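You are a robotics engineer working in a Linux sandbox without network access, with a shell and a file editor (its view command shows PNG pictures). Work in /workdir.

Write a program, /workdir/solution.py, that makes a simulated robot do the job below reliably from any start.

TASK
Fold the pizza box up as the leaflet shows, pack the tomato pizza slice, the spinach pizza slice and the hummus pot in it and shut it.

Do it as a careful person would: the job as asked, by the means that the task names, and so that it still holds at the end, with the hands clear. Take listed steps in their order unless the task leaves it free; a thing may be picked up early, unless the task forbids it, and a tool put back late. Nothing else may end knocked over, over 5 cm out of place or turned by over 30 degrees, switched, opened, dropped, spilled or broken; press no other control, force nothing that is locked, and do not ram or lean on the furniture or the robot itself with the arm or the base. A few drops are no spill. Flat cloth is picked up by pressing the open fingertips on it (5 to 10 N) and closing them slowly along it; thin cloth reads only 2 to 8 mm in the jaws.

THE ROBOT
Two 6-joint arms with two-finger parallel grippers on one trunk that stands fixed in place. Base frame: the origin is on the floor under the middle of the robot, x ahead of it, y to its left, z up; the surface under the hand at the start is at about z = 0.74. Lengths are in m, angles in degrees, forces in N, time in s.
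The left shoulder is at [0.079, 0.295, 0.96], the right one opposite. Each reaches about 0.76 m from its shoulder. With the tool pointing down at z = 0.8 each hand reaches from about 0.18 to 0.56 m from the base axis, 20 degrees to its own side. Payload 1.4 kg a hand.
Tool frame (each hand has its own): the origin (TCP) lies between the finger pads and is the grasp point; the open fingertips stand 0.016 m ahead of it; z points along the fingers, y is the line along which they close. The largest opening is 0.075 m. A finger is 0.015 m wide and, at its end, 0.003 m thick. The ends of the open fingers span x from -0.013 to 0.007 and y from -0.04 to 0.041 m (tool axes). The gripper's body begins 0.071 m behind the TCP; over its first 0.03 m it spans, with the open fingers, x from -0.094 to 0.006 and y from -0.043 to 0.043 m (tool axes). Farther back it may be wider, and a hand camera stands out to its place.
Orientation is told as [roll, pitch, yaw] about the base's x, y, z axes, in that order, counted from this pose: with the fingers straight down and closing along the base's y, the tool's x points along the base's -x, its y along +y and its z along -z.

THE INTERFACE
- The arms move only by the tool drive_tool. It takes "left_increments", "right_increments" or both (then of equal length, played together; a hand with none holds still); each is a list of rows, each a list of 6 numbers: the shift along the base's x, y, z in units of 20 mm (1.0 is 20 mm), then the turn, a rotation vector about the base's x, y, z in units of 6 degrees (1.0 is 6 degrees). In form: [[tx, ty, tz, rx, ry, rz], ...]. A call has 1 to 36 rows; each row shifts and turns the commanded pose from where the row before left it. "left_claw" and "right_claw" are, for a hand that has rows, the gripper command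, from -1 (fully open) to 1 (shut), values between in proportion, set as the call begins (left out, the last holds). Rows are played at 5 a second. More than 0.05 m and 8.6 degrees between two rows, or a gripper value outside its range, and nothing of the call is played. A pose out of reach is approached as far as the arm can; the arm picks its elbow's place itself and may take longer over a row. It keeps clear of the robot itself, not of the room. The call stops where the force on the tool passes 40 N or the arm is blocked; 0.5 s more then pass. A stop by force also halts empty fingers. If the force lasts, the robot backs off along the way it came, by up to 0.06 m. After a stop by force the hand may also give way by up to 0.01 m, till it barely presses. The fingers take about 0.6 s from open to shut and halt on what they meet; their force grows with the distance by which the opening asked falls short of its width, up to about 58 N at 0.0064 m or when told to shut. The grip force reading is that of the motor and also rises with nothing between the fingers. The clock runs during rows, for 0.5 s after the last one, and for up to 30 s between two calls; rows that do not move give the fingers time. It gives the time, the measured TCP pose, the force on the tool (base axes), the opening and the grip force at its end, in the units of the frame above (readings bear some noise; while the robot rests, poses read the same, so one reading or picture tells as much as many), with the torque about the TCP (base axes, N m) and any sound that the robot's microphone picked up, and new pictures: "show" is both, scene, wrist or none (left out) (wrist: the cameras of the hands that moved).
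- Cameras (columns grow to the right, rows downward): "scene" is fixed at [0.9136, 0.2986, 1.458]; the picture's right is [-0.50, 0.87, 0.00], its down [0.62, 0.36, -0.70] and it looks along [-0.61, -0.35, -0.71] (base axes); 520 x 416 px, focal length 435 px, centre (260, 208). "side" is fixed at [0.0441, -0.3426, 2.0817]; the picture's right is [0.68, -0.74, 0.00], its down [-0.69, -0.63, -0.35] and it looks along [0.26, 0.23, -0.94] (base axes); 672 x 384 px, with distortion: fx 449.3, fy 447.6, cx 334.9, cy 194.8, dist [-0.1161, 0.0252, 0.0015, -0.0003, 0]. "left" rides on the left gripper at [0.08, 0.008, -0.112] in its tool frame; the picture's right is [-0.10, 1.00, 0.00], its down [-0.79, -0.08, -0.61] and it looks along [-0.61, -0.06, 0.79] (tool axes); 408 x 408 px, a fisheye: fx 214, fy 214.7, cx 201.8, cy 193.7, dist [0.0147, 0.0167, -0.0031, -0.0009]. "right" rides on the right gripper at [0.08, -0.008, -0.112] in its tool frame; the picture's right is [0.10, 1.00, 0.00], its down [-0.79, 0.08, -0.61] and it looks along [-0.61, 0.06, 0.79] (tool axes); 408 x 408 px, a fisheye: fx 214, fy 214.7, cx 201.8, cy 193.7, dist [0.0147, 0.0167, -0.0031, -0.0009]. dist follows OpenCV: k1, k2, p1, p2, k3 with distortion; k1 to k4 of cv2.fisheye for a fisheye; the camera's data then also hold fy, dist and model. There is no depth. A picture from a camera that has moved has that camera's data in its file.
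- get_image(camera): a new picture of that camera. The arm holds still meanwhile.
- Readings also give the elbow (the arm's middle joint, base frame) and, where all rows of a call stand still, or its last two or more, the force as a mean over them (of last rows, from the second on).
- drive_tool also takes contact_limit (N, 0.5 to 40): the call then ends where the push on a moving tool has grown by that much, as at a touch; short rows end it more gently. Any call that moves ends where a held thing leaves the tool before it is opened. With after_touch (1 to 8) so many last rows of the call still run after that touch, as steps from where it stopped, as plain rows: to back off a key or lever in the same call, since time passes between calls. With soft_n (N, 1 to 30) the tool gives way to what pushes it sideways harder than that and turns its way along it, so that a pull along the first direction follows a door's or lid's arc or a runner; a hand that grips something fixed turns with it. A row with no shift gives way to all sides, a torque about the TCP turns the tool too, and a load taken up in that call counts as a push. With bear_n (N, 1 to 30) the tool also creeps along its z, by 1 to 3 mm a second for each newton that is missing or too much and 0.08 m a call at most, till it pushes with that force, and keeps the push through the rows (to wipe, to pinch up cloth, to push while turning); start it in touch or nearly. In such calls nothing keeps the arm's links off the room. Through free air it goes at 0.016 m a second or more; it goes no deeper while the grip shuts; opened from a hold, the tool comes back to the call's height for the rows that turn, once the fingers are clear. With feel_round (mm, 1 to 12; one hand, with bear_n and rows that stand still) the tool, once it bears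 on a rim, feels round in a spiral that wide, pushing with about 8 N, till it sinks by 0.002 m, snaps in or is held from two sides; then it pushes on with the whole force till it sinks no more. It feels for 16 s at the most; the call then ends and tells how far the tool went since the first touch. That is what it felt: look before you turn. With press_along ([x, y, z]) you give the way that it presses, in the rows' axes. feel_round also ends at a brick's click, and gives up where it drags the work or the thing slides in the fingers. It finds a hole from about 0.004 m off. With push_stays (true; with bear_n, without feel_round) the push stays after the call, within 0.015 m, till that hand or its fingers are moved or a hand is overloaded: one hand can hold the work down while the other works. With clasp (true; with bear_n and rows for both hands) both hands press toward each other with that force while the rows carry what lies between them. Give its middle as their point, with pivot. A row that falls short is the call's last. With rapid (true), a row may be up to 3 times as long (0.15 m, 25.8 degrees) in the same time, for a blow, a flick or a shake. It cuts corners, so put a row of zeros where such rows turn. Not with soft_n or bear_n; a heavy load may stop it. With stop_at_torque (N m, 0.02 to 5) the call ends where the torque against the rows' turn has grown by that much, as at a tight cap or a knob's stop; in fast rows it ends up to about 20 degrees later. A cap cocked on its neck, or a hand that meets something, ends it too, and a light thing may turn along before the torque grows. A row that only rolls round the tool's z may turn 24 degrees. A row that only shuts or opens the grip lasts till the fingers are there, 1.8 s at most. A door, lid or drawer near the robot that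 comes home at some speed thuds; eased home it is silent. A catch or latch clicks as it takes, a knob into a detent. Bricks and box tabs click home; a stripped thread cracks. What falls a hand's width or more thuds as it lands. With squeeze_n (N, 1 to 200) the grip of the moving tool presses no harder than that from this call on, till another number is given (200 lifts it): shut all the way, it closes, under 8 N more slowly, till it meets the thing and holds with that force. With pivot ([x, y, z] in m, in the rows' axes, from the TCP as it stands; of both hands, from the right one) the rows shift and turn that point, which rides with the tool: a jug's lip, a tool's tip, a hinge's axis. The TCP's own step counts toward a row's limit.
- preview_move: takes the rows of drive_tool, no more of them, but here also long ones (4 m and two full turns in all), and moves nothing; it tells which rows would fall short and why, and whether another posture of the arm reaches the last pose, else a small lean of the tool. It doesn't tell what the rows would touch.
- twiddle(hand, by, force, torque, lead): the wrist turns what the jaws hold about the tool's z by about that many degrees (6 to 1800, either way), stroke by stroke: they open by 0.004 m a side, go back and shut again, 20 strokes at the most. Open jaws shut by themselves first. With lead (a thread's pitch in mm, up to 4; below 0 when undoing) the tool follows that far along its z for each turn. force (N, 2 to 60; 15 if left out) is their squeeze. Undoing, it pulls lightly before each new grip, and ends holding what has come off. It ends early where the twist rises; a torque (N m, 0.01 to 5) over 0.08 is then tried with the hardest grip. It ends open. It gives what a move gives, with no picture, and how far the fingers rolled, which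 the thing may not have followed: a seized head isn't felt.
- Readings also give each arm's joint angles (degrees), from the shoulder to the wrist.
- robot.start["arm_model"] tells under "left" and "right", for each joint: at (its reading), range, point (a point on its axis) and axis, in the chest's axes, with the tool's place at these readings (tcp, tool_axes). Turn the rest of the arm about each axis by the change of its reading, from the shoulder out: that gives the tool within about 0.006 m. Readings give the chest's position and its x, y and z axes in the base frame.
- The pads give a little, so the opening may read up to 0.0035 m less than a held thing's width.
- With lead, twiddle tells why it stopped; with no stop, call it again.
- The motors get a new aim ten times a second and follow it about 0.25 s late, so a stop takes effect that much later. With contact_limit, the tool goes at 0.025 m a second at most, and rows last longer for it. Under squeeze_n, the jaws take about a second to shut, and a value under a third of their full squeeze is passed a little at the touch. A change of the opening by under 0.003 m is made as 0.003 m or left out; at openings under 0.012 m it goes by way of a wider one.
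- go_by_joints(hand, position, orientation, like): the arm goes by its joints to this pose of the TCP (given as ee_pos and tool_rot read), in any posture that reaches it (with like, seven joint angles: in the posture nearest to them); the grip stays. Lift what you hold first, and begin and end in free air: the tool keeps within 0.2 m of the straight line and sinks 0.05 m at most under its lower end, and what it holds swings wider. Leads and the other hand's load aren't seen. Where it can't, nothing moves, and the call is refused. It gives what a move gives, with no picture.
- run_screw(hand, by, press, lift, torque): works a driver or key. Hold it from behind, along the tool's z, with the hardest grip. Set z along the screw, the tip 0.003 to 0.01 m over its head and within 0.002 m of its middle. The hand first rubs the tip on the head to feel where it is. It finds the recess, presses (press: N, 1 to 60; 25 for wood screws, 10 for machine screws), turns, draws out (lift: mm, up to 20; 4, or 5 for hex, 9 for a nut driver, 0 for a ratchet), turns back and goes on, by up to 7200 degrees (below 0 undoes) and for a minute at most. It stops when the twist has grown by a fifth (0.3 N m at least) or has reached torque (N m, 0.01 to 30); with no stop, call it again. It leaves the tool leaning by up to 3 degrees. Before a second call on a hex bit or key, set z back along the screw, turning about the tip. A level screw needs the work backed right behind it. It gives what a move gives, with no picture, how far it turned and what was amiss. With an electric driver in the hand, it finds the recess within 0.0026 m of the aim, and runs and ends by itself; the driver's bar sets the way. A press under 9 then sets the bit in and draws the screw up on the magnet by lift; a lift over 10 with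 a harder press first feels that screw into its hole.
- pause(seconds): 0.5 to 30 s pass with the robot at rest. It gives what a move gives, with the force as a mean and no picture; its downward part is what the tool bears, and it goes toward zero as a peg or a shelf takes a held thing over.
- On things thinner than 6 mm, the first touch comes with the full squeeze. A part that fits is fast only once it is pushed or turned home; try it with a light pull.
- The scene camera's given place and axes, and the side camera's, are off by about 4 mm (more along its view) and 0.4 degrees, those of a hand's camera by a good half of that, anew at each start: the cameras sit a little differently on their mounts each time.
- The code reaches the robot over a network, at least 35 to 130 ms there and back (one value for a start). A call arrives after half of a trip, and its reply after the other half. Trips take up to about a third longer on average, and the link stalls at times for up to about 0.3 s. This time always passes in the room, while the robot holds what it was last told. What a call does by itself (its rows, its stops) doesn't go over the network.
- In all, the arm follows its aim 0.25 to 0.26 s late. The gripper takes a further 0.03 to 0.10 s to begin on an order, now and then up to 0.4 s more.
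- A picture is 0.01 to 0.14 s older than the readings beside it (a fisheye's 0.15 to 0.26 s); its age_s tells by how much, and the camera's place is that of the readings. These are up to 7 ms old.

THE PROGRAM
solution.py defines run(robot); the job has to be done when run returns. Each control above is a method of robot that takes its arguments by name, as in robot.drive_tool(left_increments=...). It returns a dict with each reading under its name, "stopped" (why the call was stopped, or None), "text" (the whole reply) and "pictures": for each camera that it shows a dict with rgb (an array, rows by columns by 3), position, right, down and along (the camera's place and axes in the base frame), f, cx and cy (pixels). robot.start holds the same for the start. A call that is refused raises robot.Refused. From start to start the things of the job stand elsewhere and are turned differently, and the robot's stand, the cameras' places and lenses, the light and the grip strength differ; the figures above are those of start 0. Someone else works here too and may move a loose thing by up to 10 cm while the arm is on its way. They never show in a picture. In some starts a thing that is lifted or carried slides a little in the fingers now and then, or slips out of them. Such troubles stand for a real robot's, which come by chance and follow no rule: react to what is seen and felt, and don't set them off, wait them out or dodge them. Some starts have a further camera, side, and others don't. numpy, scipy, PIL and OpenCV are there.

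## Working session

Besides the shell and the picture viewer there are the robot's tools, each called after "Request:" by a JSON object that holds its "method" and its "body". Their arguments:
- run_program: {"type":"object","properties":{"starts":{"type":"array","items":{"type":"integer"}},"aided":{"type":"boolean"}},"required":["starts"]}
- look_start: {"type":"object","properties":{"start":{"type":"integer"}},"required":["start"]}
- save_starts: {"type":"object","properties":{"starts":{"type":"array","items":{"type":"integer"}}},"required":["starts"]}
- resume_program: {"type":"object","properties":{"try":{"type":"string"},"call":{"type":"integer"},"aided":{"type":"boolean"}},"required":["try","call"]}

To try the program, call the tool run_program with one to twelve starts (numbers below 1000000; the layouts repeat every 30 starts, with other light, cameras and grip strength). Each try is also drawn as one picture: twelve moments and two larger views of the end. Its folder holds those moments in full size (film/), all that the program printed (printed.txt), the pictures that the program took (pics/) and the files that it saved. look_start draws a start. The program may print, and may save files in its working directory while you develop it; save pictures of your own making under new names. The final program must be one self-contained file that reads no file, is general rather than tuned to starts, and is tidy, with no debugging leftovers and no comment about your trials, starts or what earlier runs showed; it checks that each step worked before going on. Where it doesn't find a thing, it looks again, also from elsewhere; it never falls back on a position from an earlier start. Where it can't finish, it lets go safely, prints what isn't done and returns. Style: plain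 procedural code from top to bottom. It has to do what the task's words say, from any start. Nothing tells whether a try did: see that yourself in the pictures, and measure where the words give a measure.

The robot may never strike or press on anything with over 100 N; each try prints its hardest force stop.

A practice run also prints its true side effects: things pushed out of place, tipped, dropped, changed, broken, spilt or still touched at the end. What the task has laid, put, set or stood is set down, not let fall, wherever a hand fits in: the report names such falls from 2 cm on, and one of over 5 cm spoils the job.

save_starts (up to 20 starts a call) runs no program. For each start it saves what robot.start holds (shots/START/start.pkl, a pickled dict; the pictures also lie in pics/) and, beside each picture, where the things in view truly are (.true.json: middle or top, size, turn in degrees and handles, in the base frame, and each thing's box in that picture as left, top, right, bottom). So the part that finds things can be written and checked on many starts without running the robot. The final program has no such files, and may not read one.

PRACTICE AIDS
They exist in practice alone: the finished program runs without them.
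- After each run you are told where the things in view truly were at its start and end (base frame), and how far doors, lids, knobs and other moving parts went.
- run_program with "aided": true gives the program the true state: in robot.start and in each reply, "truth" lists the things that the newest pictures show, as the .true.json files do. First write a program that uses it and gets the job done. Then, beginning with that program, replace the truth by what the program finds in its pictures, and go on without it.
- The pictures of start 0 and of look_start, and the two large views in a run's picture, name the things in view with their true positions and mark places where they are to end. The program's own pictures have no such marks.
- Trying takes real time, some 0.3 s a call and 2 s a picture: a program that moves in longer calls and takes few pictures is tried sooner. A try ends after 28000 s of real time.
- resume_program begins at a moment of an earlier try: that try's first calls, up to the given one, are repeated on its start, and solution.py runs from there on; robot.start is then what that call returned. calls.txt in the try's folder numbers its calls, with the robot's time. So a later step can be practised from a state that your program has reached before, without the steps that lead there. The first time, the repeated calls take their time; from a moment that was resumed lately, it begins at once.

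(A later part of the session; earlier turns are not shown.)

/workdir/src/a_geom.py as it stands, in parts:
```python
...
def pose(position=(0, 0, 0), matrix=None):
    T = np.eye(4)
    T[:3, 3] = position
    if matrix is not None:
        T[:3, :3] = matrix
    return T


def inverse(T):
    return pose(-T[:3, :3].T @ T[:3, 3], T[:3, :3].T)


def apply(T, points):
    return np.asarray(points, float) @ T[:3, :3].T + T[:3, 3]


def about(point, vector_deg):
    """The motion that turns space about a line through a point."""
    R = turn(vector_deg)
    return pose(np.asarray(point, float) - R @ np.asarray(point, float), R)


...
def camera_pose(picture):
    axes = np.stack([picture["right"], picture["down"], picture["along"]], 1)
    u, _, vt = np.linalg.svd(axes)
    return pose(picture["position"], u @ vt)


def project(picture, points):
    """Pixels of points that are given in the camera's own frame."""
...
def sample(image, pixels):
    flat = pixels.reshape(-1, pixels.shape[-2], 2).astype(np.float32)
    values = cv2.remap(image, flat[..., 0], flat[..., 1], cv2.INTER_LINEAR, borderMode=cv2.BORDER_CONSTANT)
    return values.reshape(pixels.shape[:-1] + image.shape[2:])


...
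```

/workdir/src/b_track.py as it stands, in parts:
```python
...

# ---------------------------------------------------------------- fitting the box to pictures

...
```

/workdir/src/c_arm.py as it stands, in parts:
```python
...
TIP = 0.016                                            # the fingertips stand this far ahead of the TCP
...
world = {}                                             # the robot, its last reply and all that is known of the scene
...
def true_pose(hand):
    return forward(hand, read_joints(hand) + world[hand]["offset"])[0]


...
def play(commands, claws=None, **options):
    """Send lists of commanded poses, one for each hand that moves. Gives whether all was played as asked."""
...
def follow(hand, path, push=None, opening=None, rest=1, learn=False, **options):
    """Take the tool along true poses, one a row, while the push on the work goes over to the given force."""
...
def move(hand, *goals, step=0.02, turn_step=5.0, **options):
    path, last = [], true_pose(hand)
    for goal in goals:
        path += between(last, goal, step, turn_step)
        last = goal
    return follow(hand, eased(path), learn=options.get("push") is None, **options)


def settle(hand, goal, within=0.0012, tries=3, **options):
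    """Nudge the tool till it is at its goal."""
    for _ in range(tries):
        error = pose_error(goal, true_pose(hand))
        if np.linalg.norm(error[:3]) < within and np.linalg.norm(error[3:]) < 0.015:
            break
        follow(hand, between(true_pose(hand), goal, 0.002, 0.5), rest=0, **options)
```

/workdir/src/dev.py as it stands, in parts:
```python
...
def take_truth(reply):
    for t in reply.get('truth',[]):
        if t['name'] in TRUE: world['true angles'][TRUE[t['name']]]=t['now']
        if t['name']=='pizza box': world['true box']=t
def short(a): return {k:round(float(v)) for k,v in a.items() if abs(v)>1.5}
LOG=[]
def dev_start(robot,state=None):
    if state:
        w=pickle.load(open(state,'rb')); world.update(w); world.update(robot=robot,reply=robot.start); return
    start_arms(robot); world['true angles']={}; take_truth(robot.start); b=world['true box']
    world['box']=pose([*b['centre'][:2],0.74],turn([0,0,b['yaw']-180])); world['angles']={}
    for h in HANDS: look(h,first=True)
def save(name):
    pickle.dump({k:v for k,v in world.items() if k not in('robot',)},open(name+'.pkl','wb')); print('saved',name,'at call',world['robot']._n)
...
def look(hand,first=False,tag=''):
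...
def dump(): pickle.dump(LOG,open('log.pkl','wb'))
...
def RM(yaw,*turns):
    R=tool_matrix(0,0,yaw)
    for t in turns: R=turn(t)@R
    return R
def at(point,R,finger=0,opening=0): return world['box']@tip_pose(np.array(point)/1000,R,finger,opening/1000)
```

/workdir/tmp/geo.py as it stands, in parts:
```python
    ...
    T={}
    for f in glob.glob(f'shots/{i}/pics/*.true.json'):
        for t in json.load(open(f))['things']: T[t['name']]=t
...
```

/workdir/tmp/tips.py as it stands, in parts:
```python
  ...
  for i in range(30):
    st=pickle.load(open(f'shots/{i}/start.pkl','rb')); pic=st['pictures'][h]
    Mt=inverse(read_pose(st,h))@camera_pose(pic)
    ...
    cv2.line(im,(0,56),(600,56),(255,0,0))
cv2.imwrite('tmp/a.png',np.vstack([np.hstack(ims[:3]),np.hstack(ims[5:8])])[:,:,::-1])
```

```bash
cd /workdir; python3 - <<'EOF'
s=open('src/dev.py').read()
s=s.replace("{k:round(float(v)) for k,v in a.items() if abs(v)>1.5}","{k:round(float(v),1) for k,v in a.items() if abs(v)>0.25}")
open('src/dev.py','w').write(s)
EOF
cat > solution.py <<'EOF'
import sys; sys.path.insert(0,'/workdir/src')
from dev import *
def run(robot):
    dev_start(robot,'/workdir/runs/008_start0/s1.pkl')
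    h='right'
    for sq,pr,roll in ((14,22,3),(22,30,3)):
        R=RM(90,[0,roll,0])
        G=lambda z: at([146,0,z],R,-1,70)
        move(h,G(10),step=0.01,opening=0.07,squeeze_n=200); settle(h,G(10)); look(h)
        move(h,G(1),step=0.003,push=[0,0,0])
        follow(h,[G(1)]*4,push=[0,0,-pr],rest=2)
        play({h:[world[h]['command']]*8},{h:0.0},squeeze_n=sq); look(h,tag='closed')
        T0=true_pose(h); o=world['reply'][h+'_opening']; piv=apply(T0,[0,o/2,TIP]); ax=-world['box'][:3,1]
        for a0 in (0,2,4,6,8,10):
            follow(h,[about(piv,ax*a)@T0 for a in (a0+1,a0+2)],push=[0,0,-pr]); look(h,tag=f'roll {a0+2}')
            if world['reply'][h+'_opening']<0.05: break
        follow(h,[true_pose(h)]*3,push=[0,0,0],opening=0.07,squeeze_n=200)
        move(h,pose([0,0,0.03])@true_pose(h)); look(h)
    dump()
EOF
```

```text
(no output)
```

Request:
{"method": "resume_program", "body": {"try": "runs/008_start0", "call": 9, "aided": true}}

```text
start 0: the program ran to its end; ended at 72 s after 48 calls; force stops 1, the hardest at 40 N; side effects: none; picture: runs/009_start0/film.png
truly, at the start (base frame, m): pizza box middle [0.342, -0.09, 0.741], turned 169.0 degrees; tomato pizza slice middle [0.26, 0.268, 0.748], turned 170.0 degrees; pizza box inside top [0.342, -0.092, 0.743], turned 169.0 degrees; spinach pizza slice middle [0.411, 0.136, 0.748], turned -100.0 degrees; hummus pot middle [0.58, 0.241, 0.75], turned 59.0 degrees; pan support middle [0.359, 0.294, 0.781], turned 90.0 degrees; pan support middle [0.403, 0.294, 0.781], turned 90.0 degrees; pan support middle [0.447, 0.294, 0.781], turned 90.0 degrees; pizza box right side middle [0.228, -0.068, 0.741], turned to 0.0 degrees (shut 90.0, open 0.0); drying block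 middle [0.425, 0.308, 0.752], turned -90.0 degrees; pizza box right front ear middle [0.249, 0.037, 0.741], turned to -0.0 degrees (shut 90.0, open 0.0); pan support middle [0.491, 0.294, 0.781], turned 90.0 degrees; pizza box right back ear middle [0.208, -0.172, 0.741], turned to 0.0 degrees (shut 90.0, open 0.0); pizza box front wall middle [0.363, 0.014, 0.741], turned to -0.0 degrees (shut 90.0, open 0.0); pizza box back wall middle [0.322, -0.195, 0.741], turned to -0.0 degrees (shut 90.0, open 0.0); pizza box wall top middle [0.368, 0.041, 0.741], turned to -0.0 degrees (shut 90.0, open 0.0)
truly, at the end (base frame, m): pizza box middle [0.353, -0.092, 0.741], turned 169.0 degrees; tomato pizza slice middle [0.26, 0.268, 0.748], turned 170.0 degrees; pizza box inside top [0.352, -0.094, 0.743], turned 169.0 degrees; spinach pizza slice middle [0.411, 0.136, 0.748], turned -100.0 degrees; hummus pot middle [0.58, 0.241, 0.75], turned 59.0 degrees; pizza box left side middle [0.467, -0.114, 0.742], turned to 0.1 degrees (shut 90.0, open 0.0); pizza box left back ear middle [0.446, -0.218, 0.742], turned to 0.3 degrees (shut 90.0, open 0.0); pizza box left front ear middle [0.487, -0.009, 0.742], turned to 0.1 degrees (shut 90.0, open 0.0); pizza box back wall middle [0.332, -0.196, 0.742], turned to 0.1 degrees (shut 90.0, open 0.0); pizza box front wall middle [0.373, 0.012, 0.742], turned to 0.0 degrees (shut 90.0, open 0.0); pizza box wall top middle [0.379, 0.04, 0.742], turned to -0.0 degrees (shut 90.0, open 0.0); pan support middle [0.359, 0.294, 0.781], turned 90.0 degrees; pizza box inner wall middle [0.384, 0.067, 0.742], turned to -0.0 degrees (shut 90.0, open 0.0); pizza box left lid wing middle [0.416, -0.319, 0.742], turned to 0.1 degrees (shut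 90.0, open 0.0); leaflet middle [0.678, -0.1, 0.873], turned -85.0 degrees; pan support middle [0.403, 0.294, 0.781], turned 90.0 degrees
truly, parts that move: pizza box right side turns from 90 (shut) to 0 (open) degrees: 0 at the start, 0 to 0 on the way, 0 at the end; pizza box right front ear turns from 90 (shut) to 0 (open) degrees: -0 at the start, -0 to -0 on the way, -0 at the end; pizza box right back ear turns from 90 (shut) to 0 (open) degrees: 0 at the start, 0 to 0 on the way, 0 at the end; pizza box front wall turns from 90 (shut) to 0 (open) degrees: -0 at the start, -0 to -0 on the way, 0 at the end; pizza box back wall turns from 90 (shut) to 0 (open) degrees: -0 at the start, -0 to 0.2 on the way, 0.1 at the end; pizza box wall top turns from 90 (shut) to 0 (open) degrees: -0 at the start, -0 to -0 on the way, -0 at the end; pizza box left side turns from 90 (shut) to 0 (open) degrees: 0 at the start, 0 to 12.9 on the way, 0.1 at the end; pizza box left back ear turns from 90 (shut) to 0 (open) degrees: 0 at the start, 0 to 0.4 on the way, 0.3 at the end
39.4, -3.0, 7.8], [79.4, -3.1, 4.0]] {'far side': 7.9, 'far back ear': 0.4} [0.347, -0.091, 0.741] 169.0 0 F [5.6, 1.8, 28.9] g 9.0
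look roll 10 right 74 / 99 corr [-0.5 -1.2 -0.4] tips [[138.3, -4.6, 9.5], [78.7, -4.3, 3.7]] {'far side': 10.5, 'far back ear': 0.4} [0.347, -0.091, 0.741] 169.0 0 F [5.2, 1.4, 29.4] g 16.1
look roll 12 right 79 / 97 corr [ 0.7  0.9 -0. ] tips [[138.6, -2.9, 11.3], [79.4, -3.1, 3.5]] {'far side': 12.9, 'far back ear': 0.4} [0.347, -0.091, 0.741] 169.0 0 F [4.2, 1.3, 29.6] g 15.5
look  right 107 / 121 corr [-5.6  2.4 -6.2] tips [[144.9, -6.3, 17.3], [75.7, -6.7, 8.0]] {'far back ear': 0.4} [0.347, -0.091, 0.741] 169.0 0 F [1.9, 1.9, -4.1] g 0.1
look  right 96 / 117 corr [1.  0.  1.2] tips [[149.7, -3.0, 1.9], [80.0, -3.0, 4.2]] {'far back ear': 0.3} [0.347, -0.091, 0.741] 169.0 0 F [0.4, -0.1, 0.0] g 0.1
stopped: stopped in row 1 (right hand): the force on the tool passed its limit at 40 N (the readings are from after the stop); the commanded pose is now the measured one []
look closed right 89 / 106 corr [ 0.8 -0.7  1.1] tips [[139.7, -2.7, 1.5], [80.1, -2.6, 4.2]] {'far side': 0.3, 'far back ear': 0.3} [0.353, -0.092, 0.741] 169.0 0 F [0.4, 0.8, 3.9] g 3.9
look roll 2 right 85 / 105 corr [ 4.3 -1.4  4.5] tips [[139.8, -3.0, 2.4], [80.3, -3.0, 4.0]] {'far side': 1.3, 'far back ear': 0.3} [0.353, -0.092, 0.741] 169.0 0 F [6.1, 0.8, 28.6] g 3.5
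look roll 4 right 82 / 105 corr [ 0.7 -0.6  0.7] tips [[139.9, -3.0, 4.0], [80.4, -3.0, 4.2]] {'far side': 2.8, 'far back ear': 0.3} [0.353, -0.092, 0.741] 169.0 0 F [6.7, -0.3, 30.3] g 2.9
look roll 6 right 79 / 103 corr [ 0.1  0.  -0. ] tips [[139.4, -3.2, 6.1], [80.0, -3.0, 4.2]] {'far side': 5.3, 'far back ear': 0.3} [0.353, -0.092, 0.741] 169.0 0 F [7.1, -1.0, 30.1] g 3.0
look roll 8 right 75 / 101 corr [ 0.2 -1.1  0.9] tips [[138.7, -5.1, 7.5], [79.6, -4.6, 3.8]] {'far side': 7.8, 'far back ear': 0.3} [0.353, -0.092, 0.741] 169.0 0 F [6.3, 0.6, 30.9] g 2.8
look roll 10 right 72 / 100 corr [ 0.6 -0.1  0.8] tips [[138.5, -5.3, 8.8], [79.6, -4.7, 3.4]] {'far side': 9.7, 'far back ear': 0.3} [0.353, -0.092, 0.741] 169.0 0 F [7.6, -0.2, 30.6] g 1.8
look roll 12 right 98 / 105 corr [0.5 1.5 0.9] tips [[137.0, -3.4, 11.2], [79.2, -3.4, 3.6]] {'far back ear': 0.3} [0.353, -0.092, 0.741] 169.0 0 F [5.3, -0.3, 30.5] g 0.0
look  right 119 / 136 corr [ -6.8  -0.5 -11.3] tips [[144.2, -7.5, 32.5], [75.2, -7.7, 23.2]] {'far back ear': 0.3} [0.353, -0.092, 0.741] 169.0 0 F [2.6, 1.4, -3.5] g 0.1
```

```bash
cd /workdir; head -8 runs/009_start0/printed.txt | cut -c1-200; cat >> src/dev.py <<'EOF'
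def peek(hand,tag=''):
    world['reply']=dict(world['reply'],**world['robot'].get_image(camera=hand)); r=world['reply']; take_truth(r); b=world['true box']
    print('peek',tag,short(world['true angles']),b['centre'],b['yaw'],b['tilt'],'o',r[hand+'_opening'],'g',r[hand+'_grasp_force'],'F',r[hand+'_force'])
EOF
cat > solution.py <<'EOF'
import sys; sys.path.insert(0,'/workdir/src')
from dev import *
def run(robot):
    dev_start(robot,'/workdir/runs/008_start0/s1.pkl')
    h='right'
    for sq,pr,top in ((10,16,24),(10,16,42)):
        R=RM(90,[0,3,0])
        G=lambda z: at([146,0,z],R,-1,75)
        move(h,G(12),step=0.01,opening=0.075,squeeze_n=200); look(h); settle(h,G(12))
        move(h,G(1),step=0.003,push=[0,0,0])
        follow(h,[G(1)]*4,push=[0,0,-pr],rest=2)
        play({h:[world[h]['command']]*8},{h:0.0},squeeze_n=sq); look(h,tag='closed')
        T0=true_pose(h); o=world['reply'][h+'_opening']; piv=apply(T0,[0,o/2,TIP]); ax=-world['box'][:3,1]
        L=.049; d=o-L
        def P(a):
            f=np.radians(max(a-3,0)); w=d*np.cos(f)+np.sqrt(L*L-(d*np.sin(f))**2)
            return about(piv,ax*a)@T0@pose([0,(o-w)/2,0])
        for a0 in range(0,top,6):
            follow(h,[P(a) for a in (a0+1.5,a0+3,a0+4.5,a0+6)],push=[0,0,-pr]); peek(h,tag=f'roll {a0+6}')
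            if world['reply'][h+'_opening']<0.03: break
        save(f's{top}')
        robot.get_image(camera='scene')
        follow(h,[true_pose(h)]*3,push=[0,0,0],opening=0.075,squeeze_n=200); peek(h,'open')
        move(h,pose([0,0,0.04])@true_pose(h),G(70)); look(h)
    dump()
EOF
```

```text
look  right 94 / 114 corr [-1.  -0.3 -0.1] tips [[147.7, -1.8, 1.2], [77.9, -1.9, 4.4]] {} [0.342, -0.09, 0.741] 169.0 0 F [5.6, 3.6, 0.7] g 0.2
look closed right 89 / 105 corr [ 1.8 -1.2  2.8] tips [[139.8, -2.4, 0.1], [79.4, -2.5, 3.1]] {'far back ear': 0.4} [0.347, -0.091, 0.741] 169.0 0 F [-4.0, -0.7, 28.7] g 11.1
look roll 2 right 84 / 103 corr [ 2.6 -0.7  2.1] tips [[139.7, -2.0, 2.0], [79.3, -2.2, 4.1]] {'far side': 0.8, 'far back ear': 0.4} [0.347, -0.091, 0.741] 169.0 0 F [5.0, 1.8, 28.3] g 10.9
look roll 4 right 82 / 103 corr [ 0.1 -0.6 -0.1] tips [[139.5, -2.6, 3.4], [79.1, -2.8, 3.8]] {'far side': 2.8, 'far back ear': 0.4} [0.347, -0.091, 0.741] 169.0 0 F [4.8, 1.4, 28.5] g 10.0
look roll 6 right 79 / 101 corr [ 0.3 -0.3 -0.2] tips [[139.4, -2.6, 5.5], [79.2, -2.8, 3.8]] {'far side': 5.3, 'far back ear': 0.4} [0.347, -0.091, 0.741] 169.0 0 F [4.4, 1.4, 28.8] g 9.7
look roll 8 right 77 / 101 corr [ 0.1 -0.3  0.3] tips [[139.4, -3.0, 7.8], [79.4, -3.1, 4.0]] {'far side': 7.9, 'far back ear': 0.4} [0.347, -0.091, 0.741] 169.0 0 F [5.6, 1.8, 28.9] g 9.0
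look roll 10 right 74 / 99 corr [-0.5 -1.2 -0.4] tips [[138.3, -4.6, 9.5], [78.7, -4.3, 3.7]] {'far side': 10.5, 'far back ear': 0.4} [0.347, -0.091, 0.741] 169.0 0 F [5.2, 1.4, 29.4] g 16.1
look roll 12 right 79 / 97 corr [ 0.7  0.9 -0. ] tips [[138.6, -2.9, 11.3], [79.4, -3.1, 3.5]] {'far side': 12.9, 'far back ear': 0.4} [0.347, -0.091, 0.741] 169.0 0 F [4.2, 1.3, 29.6] g 15.5
```

Request:
{"method": "resume_program", "body": {"try": "runs/008_start0", "call": 9, "aided": true}}

```text
start 0: the program ran to its end; ended at 84 s after 50 calls; force stops 1, the hardest at 40 N; side effects: none; picture: runs/010_start0/film.png
truly, at the start (base frame, m): pizza box middle [0.342, -0.09, 0.741], turned 169.0 degrees; tomato pizza slice middle [0.26, 0.268, 0.748], turned 170.0 degrees; pizza box inside top [0.342, -0.092, 0.743], turned 169.0 degrees; spinach pizza slice middle [0.411, 0.136, 0.748], turned -100.0 degrees; hummus pot middle [0.58, 0.241, 0.75], turned 59.0 degrees; pan support middle [0.359, 0.294, 0.781], turned 90.0 degrees; pan support middle [0.403, 0.294, 0.781], turned 90.0 degrees; pan support middle [0.447, 0.294, 0.781], turned 90.0 degrees; pizza box right side middle [0.228, -0.068, 0.741], turned to 0.0 degrees (shut 90.0, open 0.0); drying block middle [0.425, 0.308, 0.752], turned -90.0 degrees; pizza box right front ear middle [0.249, 0.037, 0.741], turned to -0.0 degrees (shut 90.0, open 0.0); pan support middle [0.491, 0.294, 0.781], turned 90.0 degrees; pizza box right back ear middle [0.208, -0.172, 0.741], turned to 0.0 degrees (shut 90.0, open 0.0); pizza box front wall middle [0.363, 0.014, 0.741], turned to -0.0 degrees (shut 90.0, open 0.0); pizza box back wall middle [0.322, -0.195, 0.741], turned to -0.0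 degrees (shut 90.0, open 0.0); pizza box wall top middle [0.368, 0.041, 0.741], turned to -0.0 degrees (shut 90.0, open 0.0)
truly, at the end (base frame, m): pizza box middle [0.355, -0.092, 0.741], turned 168.0 degrees; tomato pizza slice middle [0.26, 0.268, 0.748], turned 170.0 degrees; pizza box inside top [0.355, -0.093, 0.743], turned 168.0 degrees; spinach pizza slice middle [0.411, 0.136, 0.748], turned -100.0 degrees; hummus pot middle [0.58, 0.241, 0.75], turned 59.0 degrees; pizza box left side middle [0.469, -0.115, 0.744], turned to 4.8 degrees (shut 90.0, open 0.0); pizza box left front ear middle [0.49, -0.01, 0.744], turned to 0.1 degrees (shut 90.0, open 0.0); pizza box left back ear middle [0.447, -0.218, 0.744], turned to 0.1 degrees (shut 90.0, open 0.0); pizza box front wall middle [0.377, 0.013, 0.742], turned to 0.2 degrees (shut 90.0, open 0.0); pizza box back wall middle [0.334, -0.196, 0.742], turned to 0.1 degrees (shut 90.0, open 0.0); pizza box wall top middle [0.382, 0.04, 0.742], turned to -0.0 degrees (shut 90.0, open 0.0); pan support middle [0.359, 0.294, 0.781], turned 90.0 degrees; leaflet middle [0.678, -0.1, 0.873], turned -85.0 degrees; pizza box inner wall middle [0.388, 0.067, 0.742], turned to -0.0 degrees (shut 90.0, open 0.0); pan support middle [0.403, 0.294, 0.781], turned 90.0 degrees; pizza box left lid wing middle [0.416, -0.319, 0.742], turned to 0.1 degrees (shut 90.0, open 0.0)
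truly, parts that move: pizza box right side turns from 90 (shut) to 0 (open) degrees: 0 at the start, 0 to 0 on the way, 0 at the end; pizza box right front ear turns from 90 (shut) to 0 (open) degrees: -0 at the start, -0 to -0 on the way, -0 at the end; pizza box right back ear turns from 90 (shut) to 0 (open) degrees: 0 at the start, 0 to 0 on the way, 0 at the end; pizza box front wall turns from 90 (shut) to 0 (open) degrees: -0 at the start, -0 to 0.2 on the way, 0.2 at the end; pizza box back wall turns from 90 (shut) to 0 (open) degrees: -0 at the start, -0 to 0.2 on the way, 0.1 at the end; pizza box wall top turns from 90 (shut) to 0 (open) degrees: -0 at the start, -0 to -0 on the way, -0 at the end; pizza box left side turns from 90 (shut) to 0 (open) degrees: 0 at the start, 0 to 14.5 on the way, 4.8 at the end; pizza box left back ear turns from 90 (shut) to 0 (open) degrees: 0 at the start, 0 to 0.1 on the way, 0.1 at the end
look  right 101 / 120 corr [-0.2 -0.6 -0.4] tips [[147.7, -1.8, 1.0], [73.0, -2.0, 4.3]] {} [0.342, -0.09, 0.741] 169.0 0 F [7.0, 4.7, 2.4] g 0.0
look closed right 92 / 104 corr [ 0.8 -1.3  1.8] tips [[139.8, -1.8, -0.4], [74.9, -2.0, 2.8]] {} [0.346, -0.091, 0.741] 169.0 0 F [-2.5, -1.5, 21.9] g 11.2
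peek roll 6 {'far side': 6.5} [0.346, -0.091, 0.741] 169.0 0 o 0.0646 g 10.0 F [4.5, 1.7, 23.1]
peek roll 12 {'far side': 14.5} [0.346, -0.091, 0.741] 169.0 0 o 0.064 g 6.7 F [3.1, 1.5, 23.4]
peek roll 18 {'far side': 3.0} [0.346, -0.091, 0.741] 169.0 0 o 0.0493 g 0.0 F [-0.4, 0.6, 22.8]
peek roll 24 {'far side': 3.0} [0.351, -0.091, 0.741] 169.0 0 o 0.0163 g 0.0 F [-2.0, 3.0, 23.8]
saved s24 at call 18
peek open {'far side': 3.0} [0.352, -0.091, 0.741] 169.0 0 o 0.0742 g 0.1 F [1.3, 0.1, 12.1]
look  right 142 / 165 corr [-0.1  2.8 -2.4] tips [[138.7, -5.8, 46.4], [64.3, -6.3, 50.4]] {'far side': 3.0} [0.352, -0.091, 0.741] 169.0 0 F [-7.2, -3.0, 0.6] g 0.0
look  right 80 / 111 corr [-1.2 -1.9  0.6] tips [[144.3, -8.4, 0.2], [69.9, -8.1, 4.8]] {'far side': 3.0} [0.352, -0.091, 0.741] 169.0 0 F [-11.1, -4.0, 4.6] g 0.1
look closed right 79 / 104 corr [ 1.  -2.3  1.8] tips [[139.5, -6.5, -0.4], [75.0, -6.7, 2.8]] {'far side': 3.2} [0.356, -0.092, 0.741] 168.0 0 F [-5.3, -2.5, 22.3] g 6.5
stopped: stopped in row 4 (right hand): the force on the tool passed its limit at 40 N (the readings are from after the stop); the commanded pose is now the measured one []
peek roll 6 {'far side': 5.1} [0.355, -0.092, 0.741] 168.0 0 o 0.0607 g 1.0 F [-1.9, -1.0, 1.3]
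peek roll 12 {'far side': 4.8} [0.355, -0.092, 0.741] 168.0 0 o 0.0628 g 0.0 F [5.0, 0.1, 14.0]
peek roll 18 {'far side': 4.8} [0.355, -0.092, 0.741] 168.0 0 o 0.0628 g 0.0 F [5.7, 0.4, 14.3]
peek roll 24 {'far side': 4.8} [0.355, -0.092, 0.741] 168.0 0 o 0.0627 g 0.1 F [5.2, 0.6, 14.4]
peek roll 30 {'far side': 4.8} [0.355, -0.092, 0.741] 168.0 0 o 0.0625 g 0.0 F [4.9, 0.7, 14.6]
peek roll 36 {'far side': 4.8} [0.355, -0.092, 0.741] 168.0 0 o 0.0624 g 0.0 F [4.0, 0.2, 14.5]
peek roll 42 {'far side': 4.8} [0.355, -0.092, 0.741] 168.0 0 o 0.0622 g 0.1 F [3.6, -0.4, 15.7]
saved s42 at call 46
peek open {'far side': 4.8} [0.355, -0.092, 0.741] 168.0 0 o 0.0747 g 0.0 F [-1.2, -1.6, 2.8]
look  right 159 / 185 corr [-0.8  2.4 -2.4] tips [[143.1, 3.7, 68.6], [68.3, 3.8, 72.8]] {'far side': 4.8} [0.355, -0.092, 0.741] 168.0 0 F [-10.7, -5.8, 0.0] g 0.1
```

```bash
cd /workdir; cat > tmp/maps.py <<'EOF'
import sys; sys.path.insert(0,'/workdir/src')
from a_geom import *
import pickle,json,glob
X,Y=np.mgrid[0.95:0.05:-0.003,0.5:-0.7:-0.003]
P=np.stack([X,Y,X*0+0.74],-1)
ims=[]
for i in range(30):
    st=pickle.load(open(f'shots/{i}/start.pkl','rb'))
    os=[]
    for c in ('side',):
        pic=st['pictures'][c]; os.append(sample(pic['rgb'],project(pic,apply(inverse(camera_pose(pic)),P))))
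    o=os[0][:,:,::-1].copy()
    for x in (0.2,0.4,0.6,0.8): cv2.line(o,(0,int((0.95-x)/.003)),(12,int((0.95-x)/.003)),(0,0,255))
    for y in (0.3,0,-0.3): cv2.circle(o,(int((0.5-y)/.003),296),4,(0,0,255),-1)
    cv2.putText(o,str(i),(15,20),0,0.7,(0,0,255),2); ims.append(o)
    T={}
    for f in glob.glob(f'shots/{i}/pics/*.true.json'):
        for t in json.load(open(f))['things']: T[t['name']]=t
    print(i,[ (n,T[n]['centre'][:2],T[n]['yaw']) for n in ('leaflet','drying block','small enamel disc') if n in T],end=' | ')
cv2.imwrite('tmp/a.png',np.vstack([np.hstack(ims[r:r+5]) for r in range(0,30,5)]))
EOF
python3 tmp/maps.py
```

```text
0 [('drying block', [0.425, 0.308], -90.0)] | 1 [('small enamel disc', [0.298, 0.34], -90.0)] | 2 [] | 3 [('small enamel disc', [0.248, 0.34], -90.0)] | 4 [('small enamel disc', [0.348, 0.44], -90.0)] | 5 [('drying block', [0.425, 0.308], -90.0)] | 6 [('small enamel disc', [0.398, 0.29], -90.0)] | 7 [('small enamel disc', [0.348, 0.24], -90.0)] | 8 [('small enamel disc', [0.348, 0.29], -90.0)] | 9 [('drying block', [0.525, 0.158], -90.0), ('small enamel disc', [0.348, 0.24], -90.0)] | 10 [('small enamel disc', [0.398, 0.44], -90.0)] | 11 [('small enamel disc', [0.298, 0.34], -90.0)] | 12 [('small enamel disc', [0.298, 0.39], -90.0)] | 13 [('small enamel disc', [0.398, 0.29], -90.0)] | 14 [('drying block', [0.475, 0.258], -90.0)] | 15 [] | 16 [('drying block', [0.475, 0.258], -90.0)] | 17 [('small enamel disc', [0.298, 0.34], -90.0)] | 18 [('drying block', [0.525, 0.258], -90.0), ('small enamel disc', [0.348, 0.34], -90.0)] | 19 [('small enamel disc', [0.398, 0.29], -90.0)] | 20 [('small enamel disc', [0.348, 0.39], -90.0)] | 21 [] | 22 [] | 23 [] | 24 [('drying block', [0.575, 0.208], -90.0), ('small enamel disc', [0.398, 0.29], -90.0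)] | 25 [('small enamel disc', [0.348, 0.29], -90.0)] | 26 [('small enamel disc', [0.298, 0.34], -90.0)] | 27 [('drying block', [0.475, 0.258], -90.0), ('small enamel disc', [0.298, 0.34], -90.0)] | 28 [('small enamel disc', [0.298, 0.34], -90.0)] | 29 [('small enamel disc', [0.348, 0.34], -90.0)] | 
```

View /workdir/tmp/a.png

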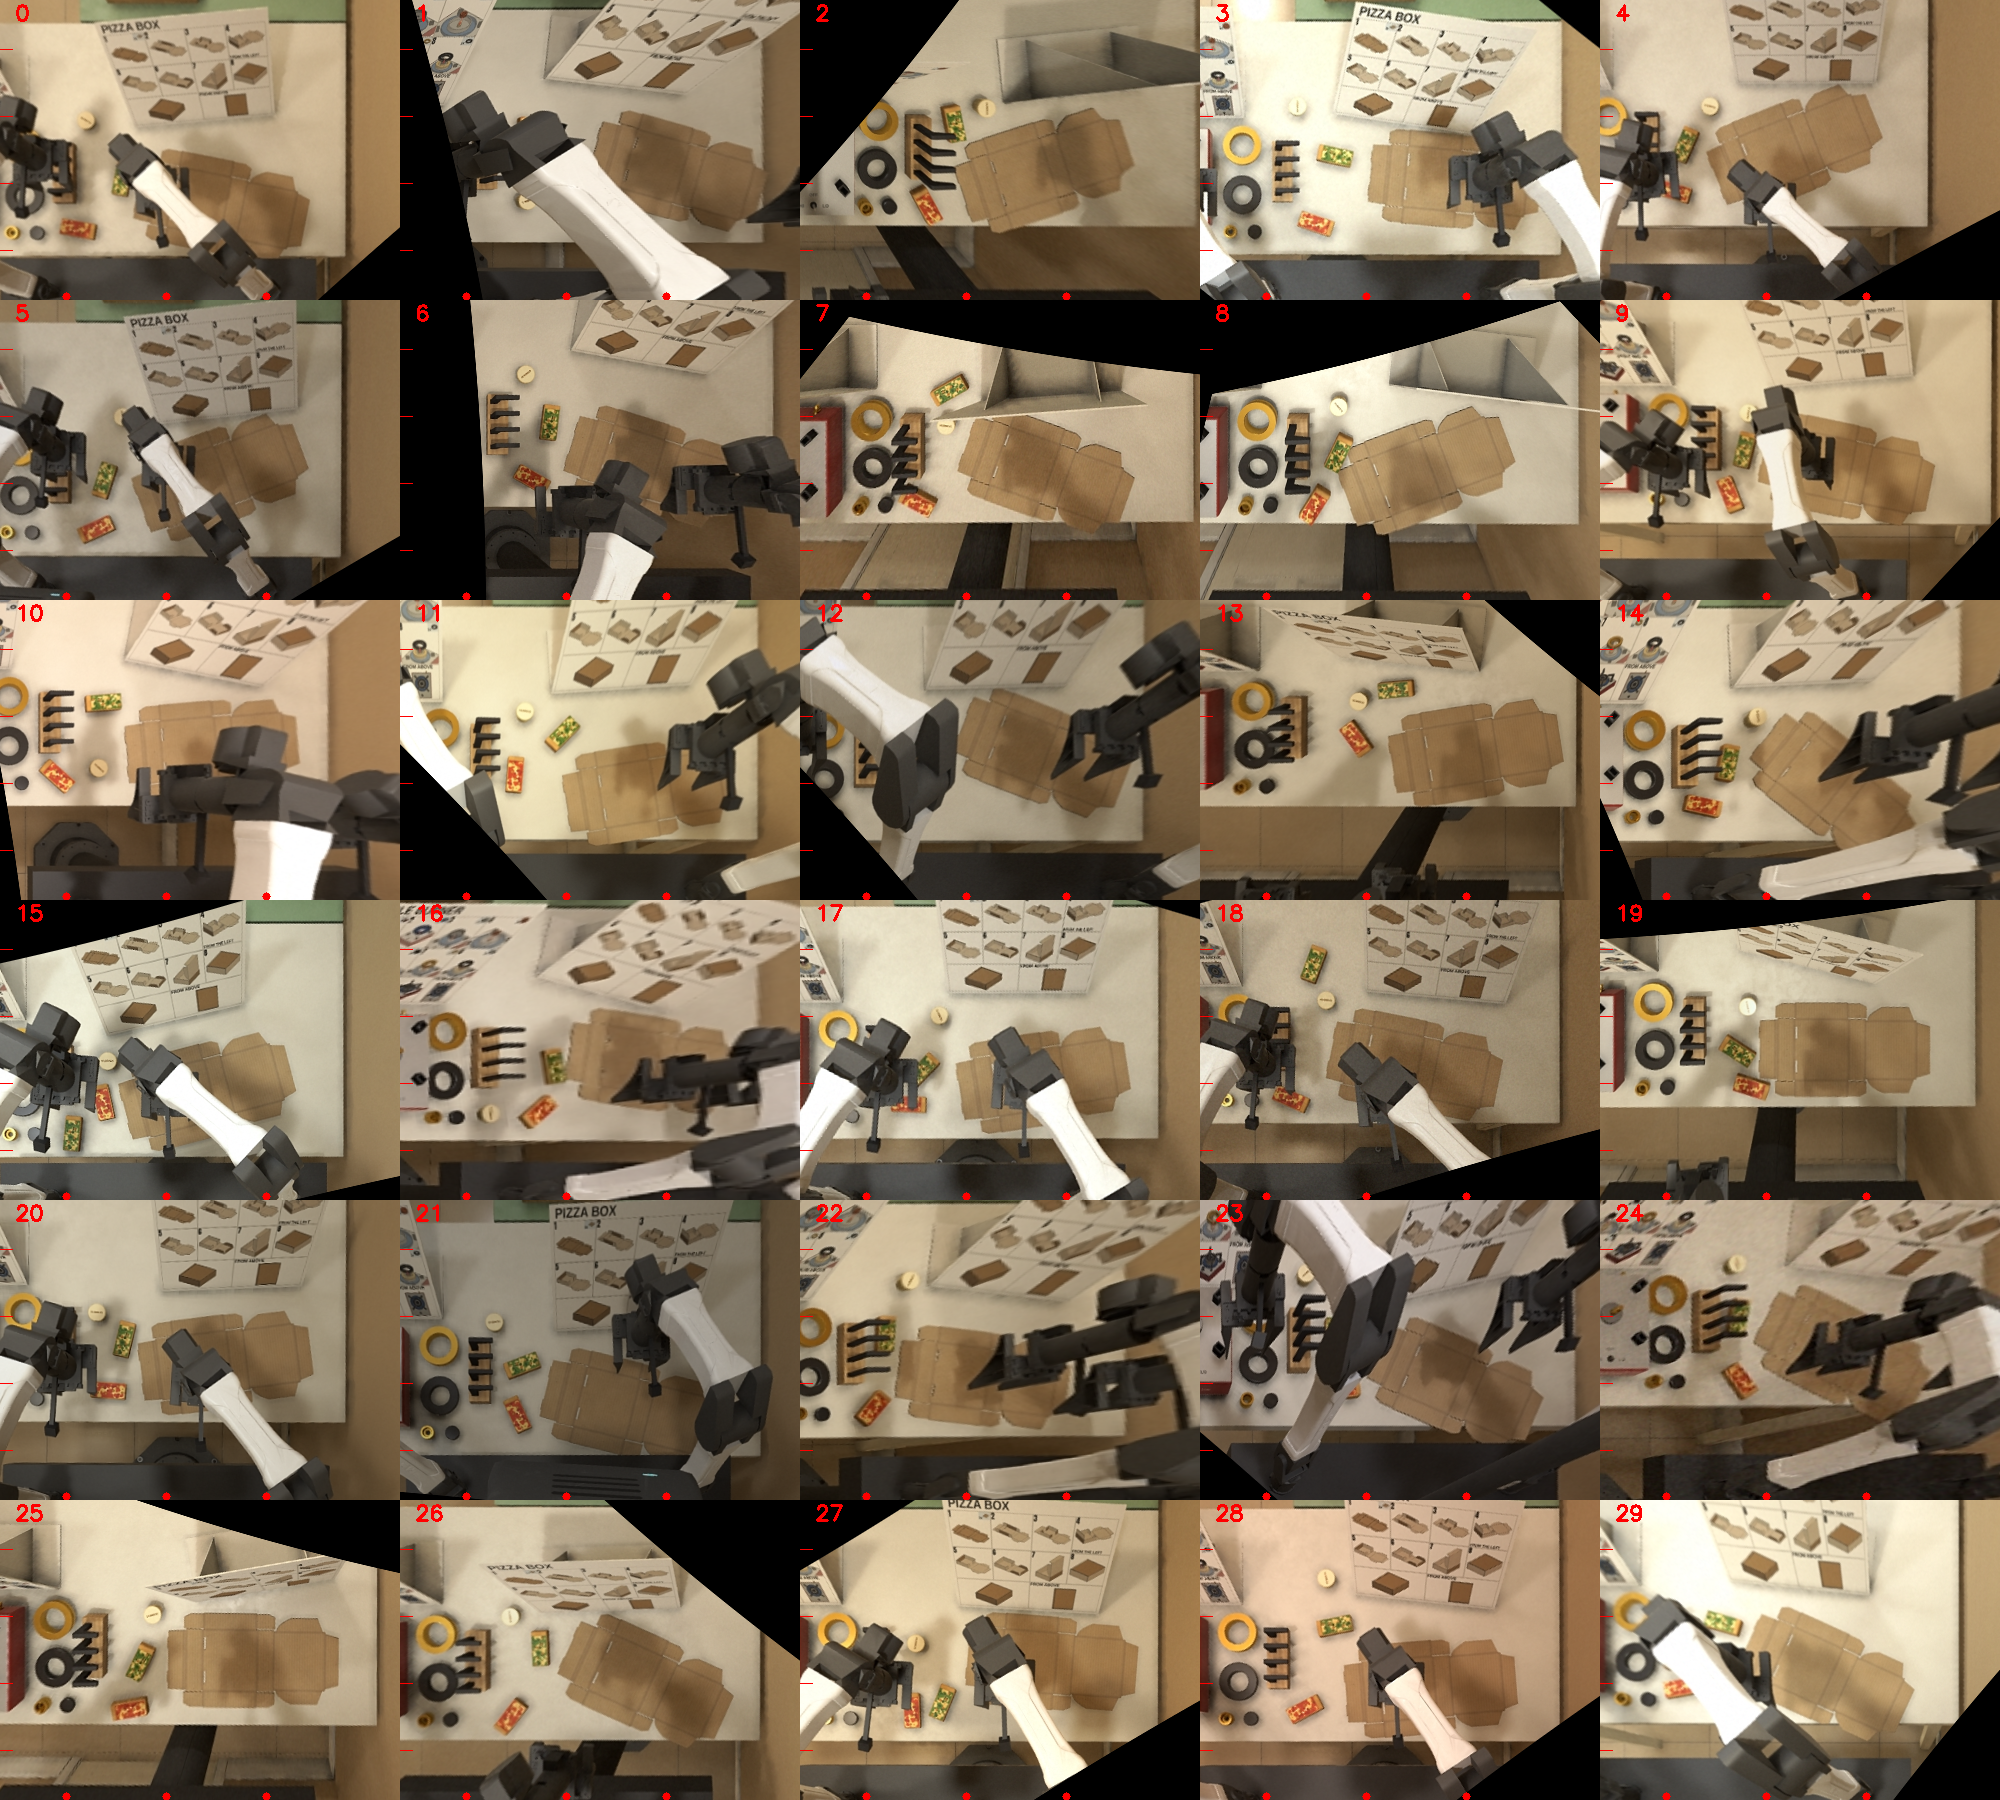

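```bash
cd /workdir; ls; ls src tmp runs; wc -l src/*.py solution.py; cat src/a_geom.py
```

```text
pics
runs
shots
solution.py
src
start0
tmp
runs:
003_start0
004_start0
004_start5
005_start0
006_start0
007_start0
008_start0
009_start0
010_start0

src:
__pycache__
a_geom.py
b_track.py
c_arm.py
dev.py

tmp:
__pycache__
a.png
all0.png
all1.png
all2.png
calib.py
fits.pkl
flatfit.py
geo.py
lag.py
maps.py
mont.py
ortho.py
s0_left.png
s0_right.png
s0_scene.png
s0_side.png
tips.py
  144 src/a_geom.py
  147 src/b_track.py
  176 src/c_arm.py
   52 src/dev.py
   25 solution.py
  544 total
import numpy as np
import cv2
from scipy.spatial.transform import Rotation


# ---------------------------------------------------------------- poses

def unit(v):
    v = np.asarray(v, float)
    return v / np.linalg.norm(v)


def turn(vector_deg):
    return Rotation.from_rotvec(np.asarray(vector_deg, float), degrees=True).as_matrix()


def turn_vector(matrix):
    return Rotation.from_matrix(matrix).as_rotvec(degrees=True)


def pose(position=(0, 0, 0), matrix=None):
    T = np.eye(4)
    T[:3, 3] = position
    if matrix is not None:
        T[:3, :3] = matrix
    return T


def inverse(T):
    return pose(-T[:3, :3].T @ T[:3, 3], T[:3, :3].T)


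def apply(T, points):
    return np.asarray(points, float) @ T[:3, :3].T + T[:3, 3]


def about(point, vector_deg):
    """The motion that turns space about a line through a point."""
    R = turn(vector_deg)
    return pose(np.asarray(point, float) - R @ np.asarray(point, float), R)


def tool_matrix(roll, pitch, yaw):
    return Rotation.from_euler("xyz", [roll, pitch, yaw], degrees=True).as_matrix() @ np.diag([-1.0, 1.0, -1.0])


def read_pose(reply, hand):
    return pose(reply[hand + "_ee_pos"], tool_matrix(*reply[hand + "_tool_rot"]))


# ---------------------------------------------------------------- cameras

def camera_pose(picture):
    axes = np.stack([picture["right"], picture["down"], picture["along"]], 1)
    u, _, vt = np.linalg.svd(axes)
    return pose(picture["position"], u @ vt)


def project(picture, points):
    """Pixels of points that are given in the camera's own frame."""
    x, y, z = points[..., 0], points[..., 1], points[..., 2]
    if picture.get("model") == "fisheye":
        k = picture["dist"]
        r = np.hypot(x, y) + 1e-12
        angle = np.minimum(np.arctan2(r, z), 1.5)
        a2 = angle * angle
        scale = angle * (1 + a2 * (k[0] + a2 * (k[1] + a2 * (k[2] + a2 * k[3])))) / r
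        x, y = x * scale, y * scale
    else:
        z = np.maximum(z, 1e-3)
        x, y = np.clip(x / z, -1.5, 1.5), np.clip(y / z, -1.5, 1.5)
        if picture.get("dist") is not None:
            k1, k2, p1, p2, k3 = picture["dist"]
            r2 = x * x + y * y
            scale = 1 + r2 * (k1 + r2 * (k2 + r2 * k3))
            x, y = (x * scale + 2 * p1 * x * y + p2 * (r2 + 2 * x * x),
                    y * scale + p1 * (r2 + 2 * y * y) + 2 * p2 * x * y)
    return np.stack([picture["f"] * x + picture["cx"], picture.get("fy", picture["f"]) * y + picture["cy"]], -1)


def sample(image, pixels):
    flat = pixels.reshape(-1, pixels.shape[-2], 2).astype(np.float32)
    values = cv2.remap(image, flat[..., 0], flat[..., 1], cv2.INTER_LINEAR, borderMode=cv2.BORDER_CONSTANT)
    return values.reshape(pixels.shape[:-1] + image.shape[2:])


# ---------------------------------------------------------------- the blank
# Box frame, in m: origin on the table under the floor's middle, x to the far side wall, y to the front wall.

CARD = 0.0026
MID = CARD / 2


def mirrored(half):
    return half + [(-x, y) for x, y in reversed(half)]


def blank_panels():
    """name: (parent, point on the crease, axis of the fold, outline), as the blank lies flat."""
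    panels = {
        "floor": (None, (0, 0), (1, 0), mirrored([(91.5, -81.5), (91.5, 81.5)])),
        "front": ("floor", (0, 81.5), (1, 0), mirrored([(91.5, 81.5), (91.5, 130.6)])),
        "top": ("front", (0, 130.6), (1, 0), mirrored([(88.2, 130.6), (88.2, 137.4)])),
        "inner": ("top", (0, 137.4), (1, 0), mirrored([(88.2, 137.4), (86.2, 184.2), (67, 184.2), (65, 187),
                                                        (35, 187), (33, 184.2)])),
        "back": ("floor", (0, -81.5), (-1, 0), mirrored([(91.5, -130.8), (91.5, -81.5)])),
        "lid": ("back", (0, -130.8), (-1, 0), mirrored([(87, -284.2), (87, -130.8)])),
        "flap": ("lid", (0, -284.2), (-1, 0), mirrored([(70.5, -324.5), (82, -284.2)])),
    }
    for name, s in (("far", 1), ("near", -1)):
        def side(points):
            return [(s * x, y) for x, y in points][::s]
        panels[name + " side"] = ("floor", (s * 91.5, 0), (0, -s),
                                  side([(91.5, -78.3), (140.6, -78.3), (140.6, 78.3), (91.5, 78.3)]))
        panels[name + " front ear"] = (name + " side", (0, 78.3), (1, 0),
                                       side([(94.5, 78.3), (138.8, 78.3), (138.8, 119), (128, 137.5), (94.5, 137.5)]))
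        panels[name + " back ear"] = (name + " side", (0, -78.3), (-1, 0),
                                      side([(94.5, -133.5), (128, -133.5), (138.8, -115), (138.8, -78.3), (94.5, -78.3)]))
        panels[name + " wing"] = ("lid", (s * 87, 0), (0, -s),
                                  side([(87, -275.7), (127.6, -261), (127.6, -180), (116.3, -157.7), (104.3, -143.7), (87, -135)]))
    return {name: (parent, np.array([*point, 0]) / 1000 + [0, 0, MID], np.array([*axis, 0.0]), np.array(outline) / 1000)
            for name, (parent, point, axis, outline) in panels.items()}


PANELS = blank_panels()
HINGES = [name for name in PANELS if name != "floor"]


def panel_poses(angles):
    """For each panel, the motion that takes it from where it lies flat to where it stands at these fold angles."""
    poses = {"floor": np.eye(4)}
    for name in HINGES:
        parent, point, axis, _ = PANELS[name]
        poses[name] = poses[parent] @ about(point, axis * angles.get(name, 0.0))
    return poses


def inside(outline, points):
    """Which of the points lie within a polygon."""
    a, b = outline, np.roll(outline, -1, 0)
    x, y = points[..., 0, None], points[..., 1, None]
    spans = (a[:, 1] > y) != (b[:, 1] > y)
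    cross = a[:, 0] + (y - a[:, 1]) * (b[:, 0] - a[:, 0]) / (b[:, 1] - a[:, 1] + 1e-15)
    return (spans & (x < cross)).sum(-1) % 2 == 1
```

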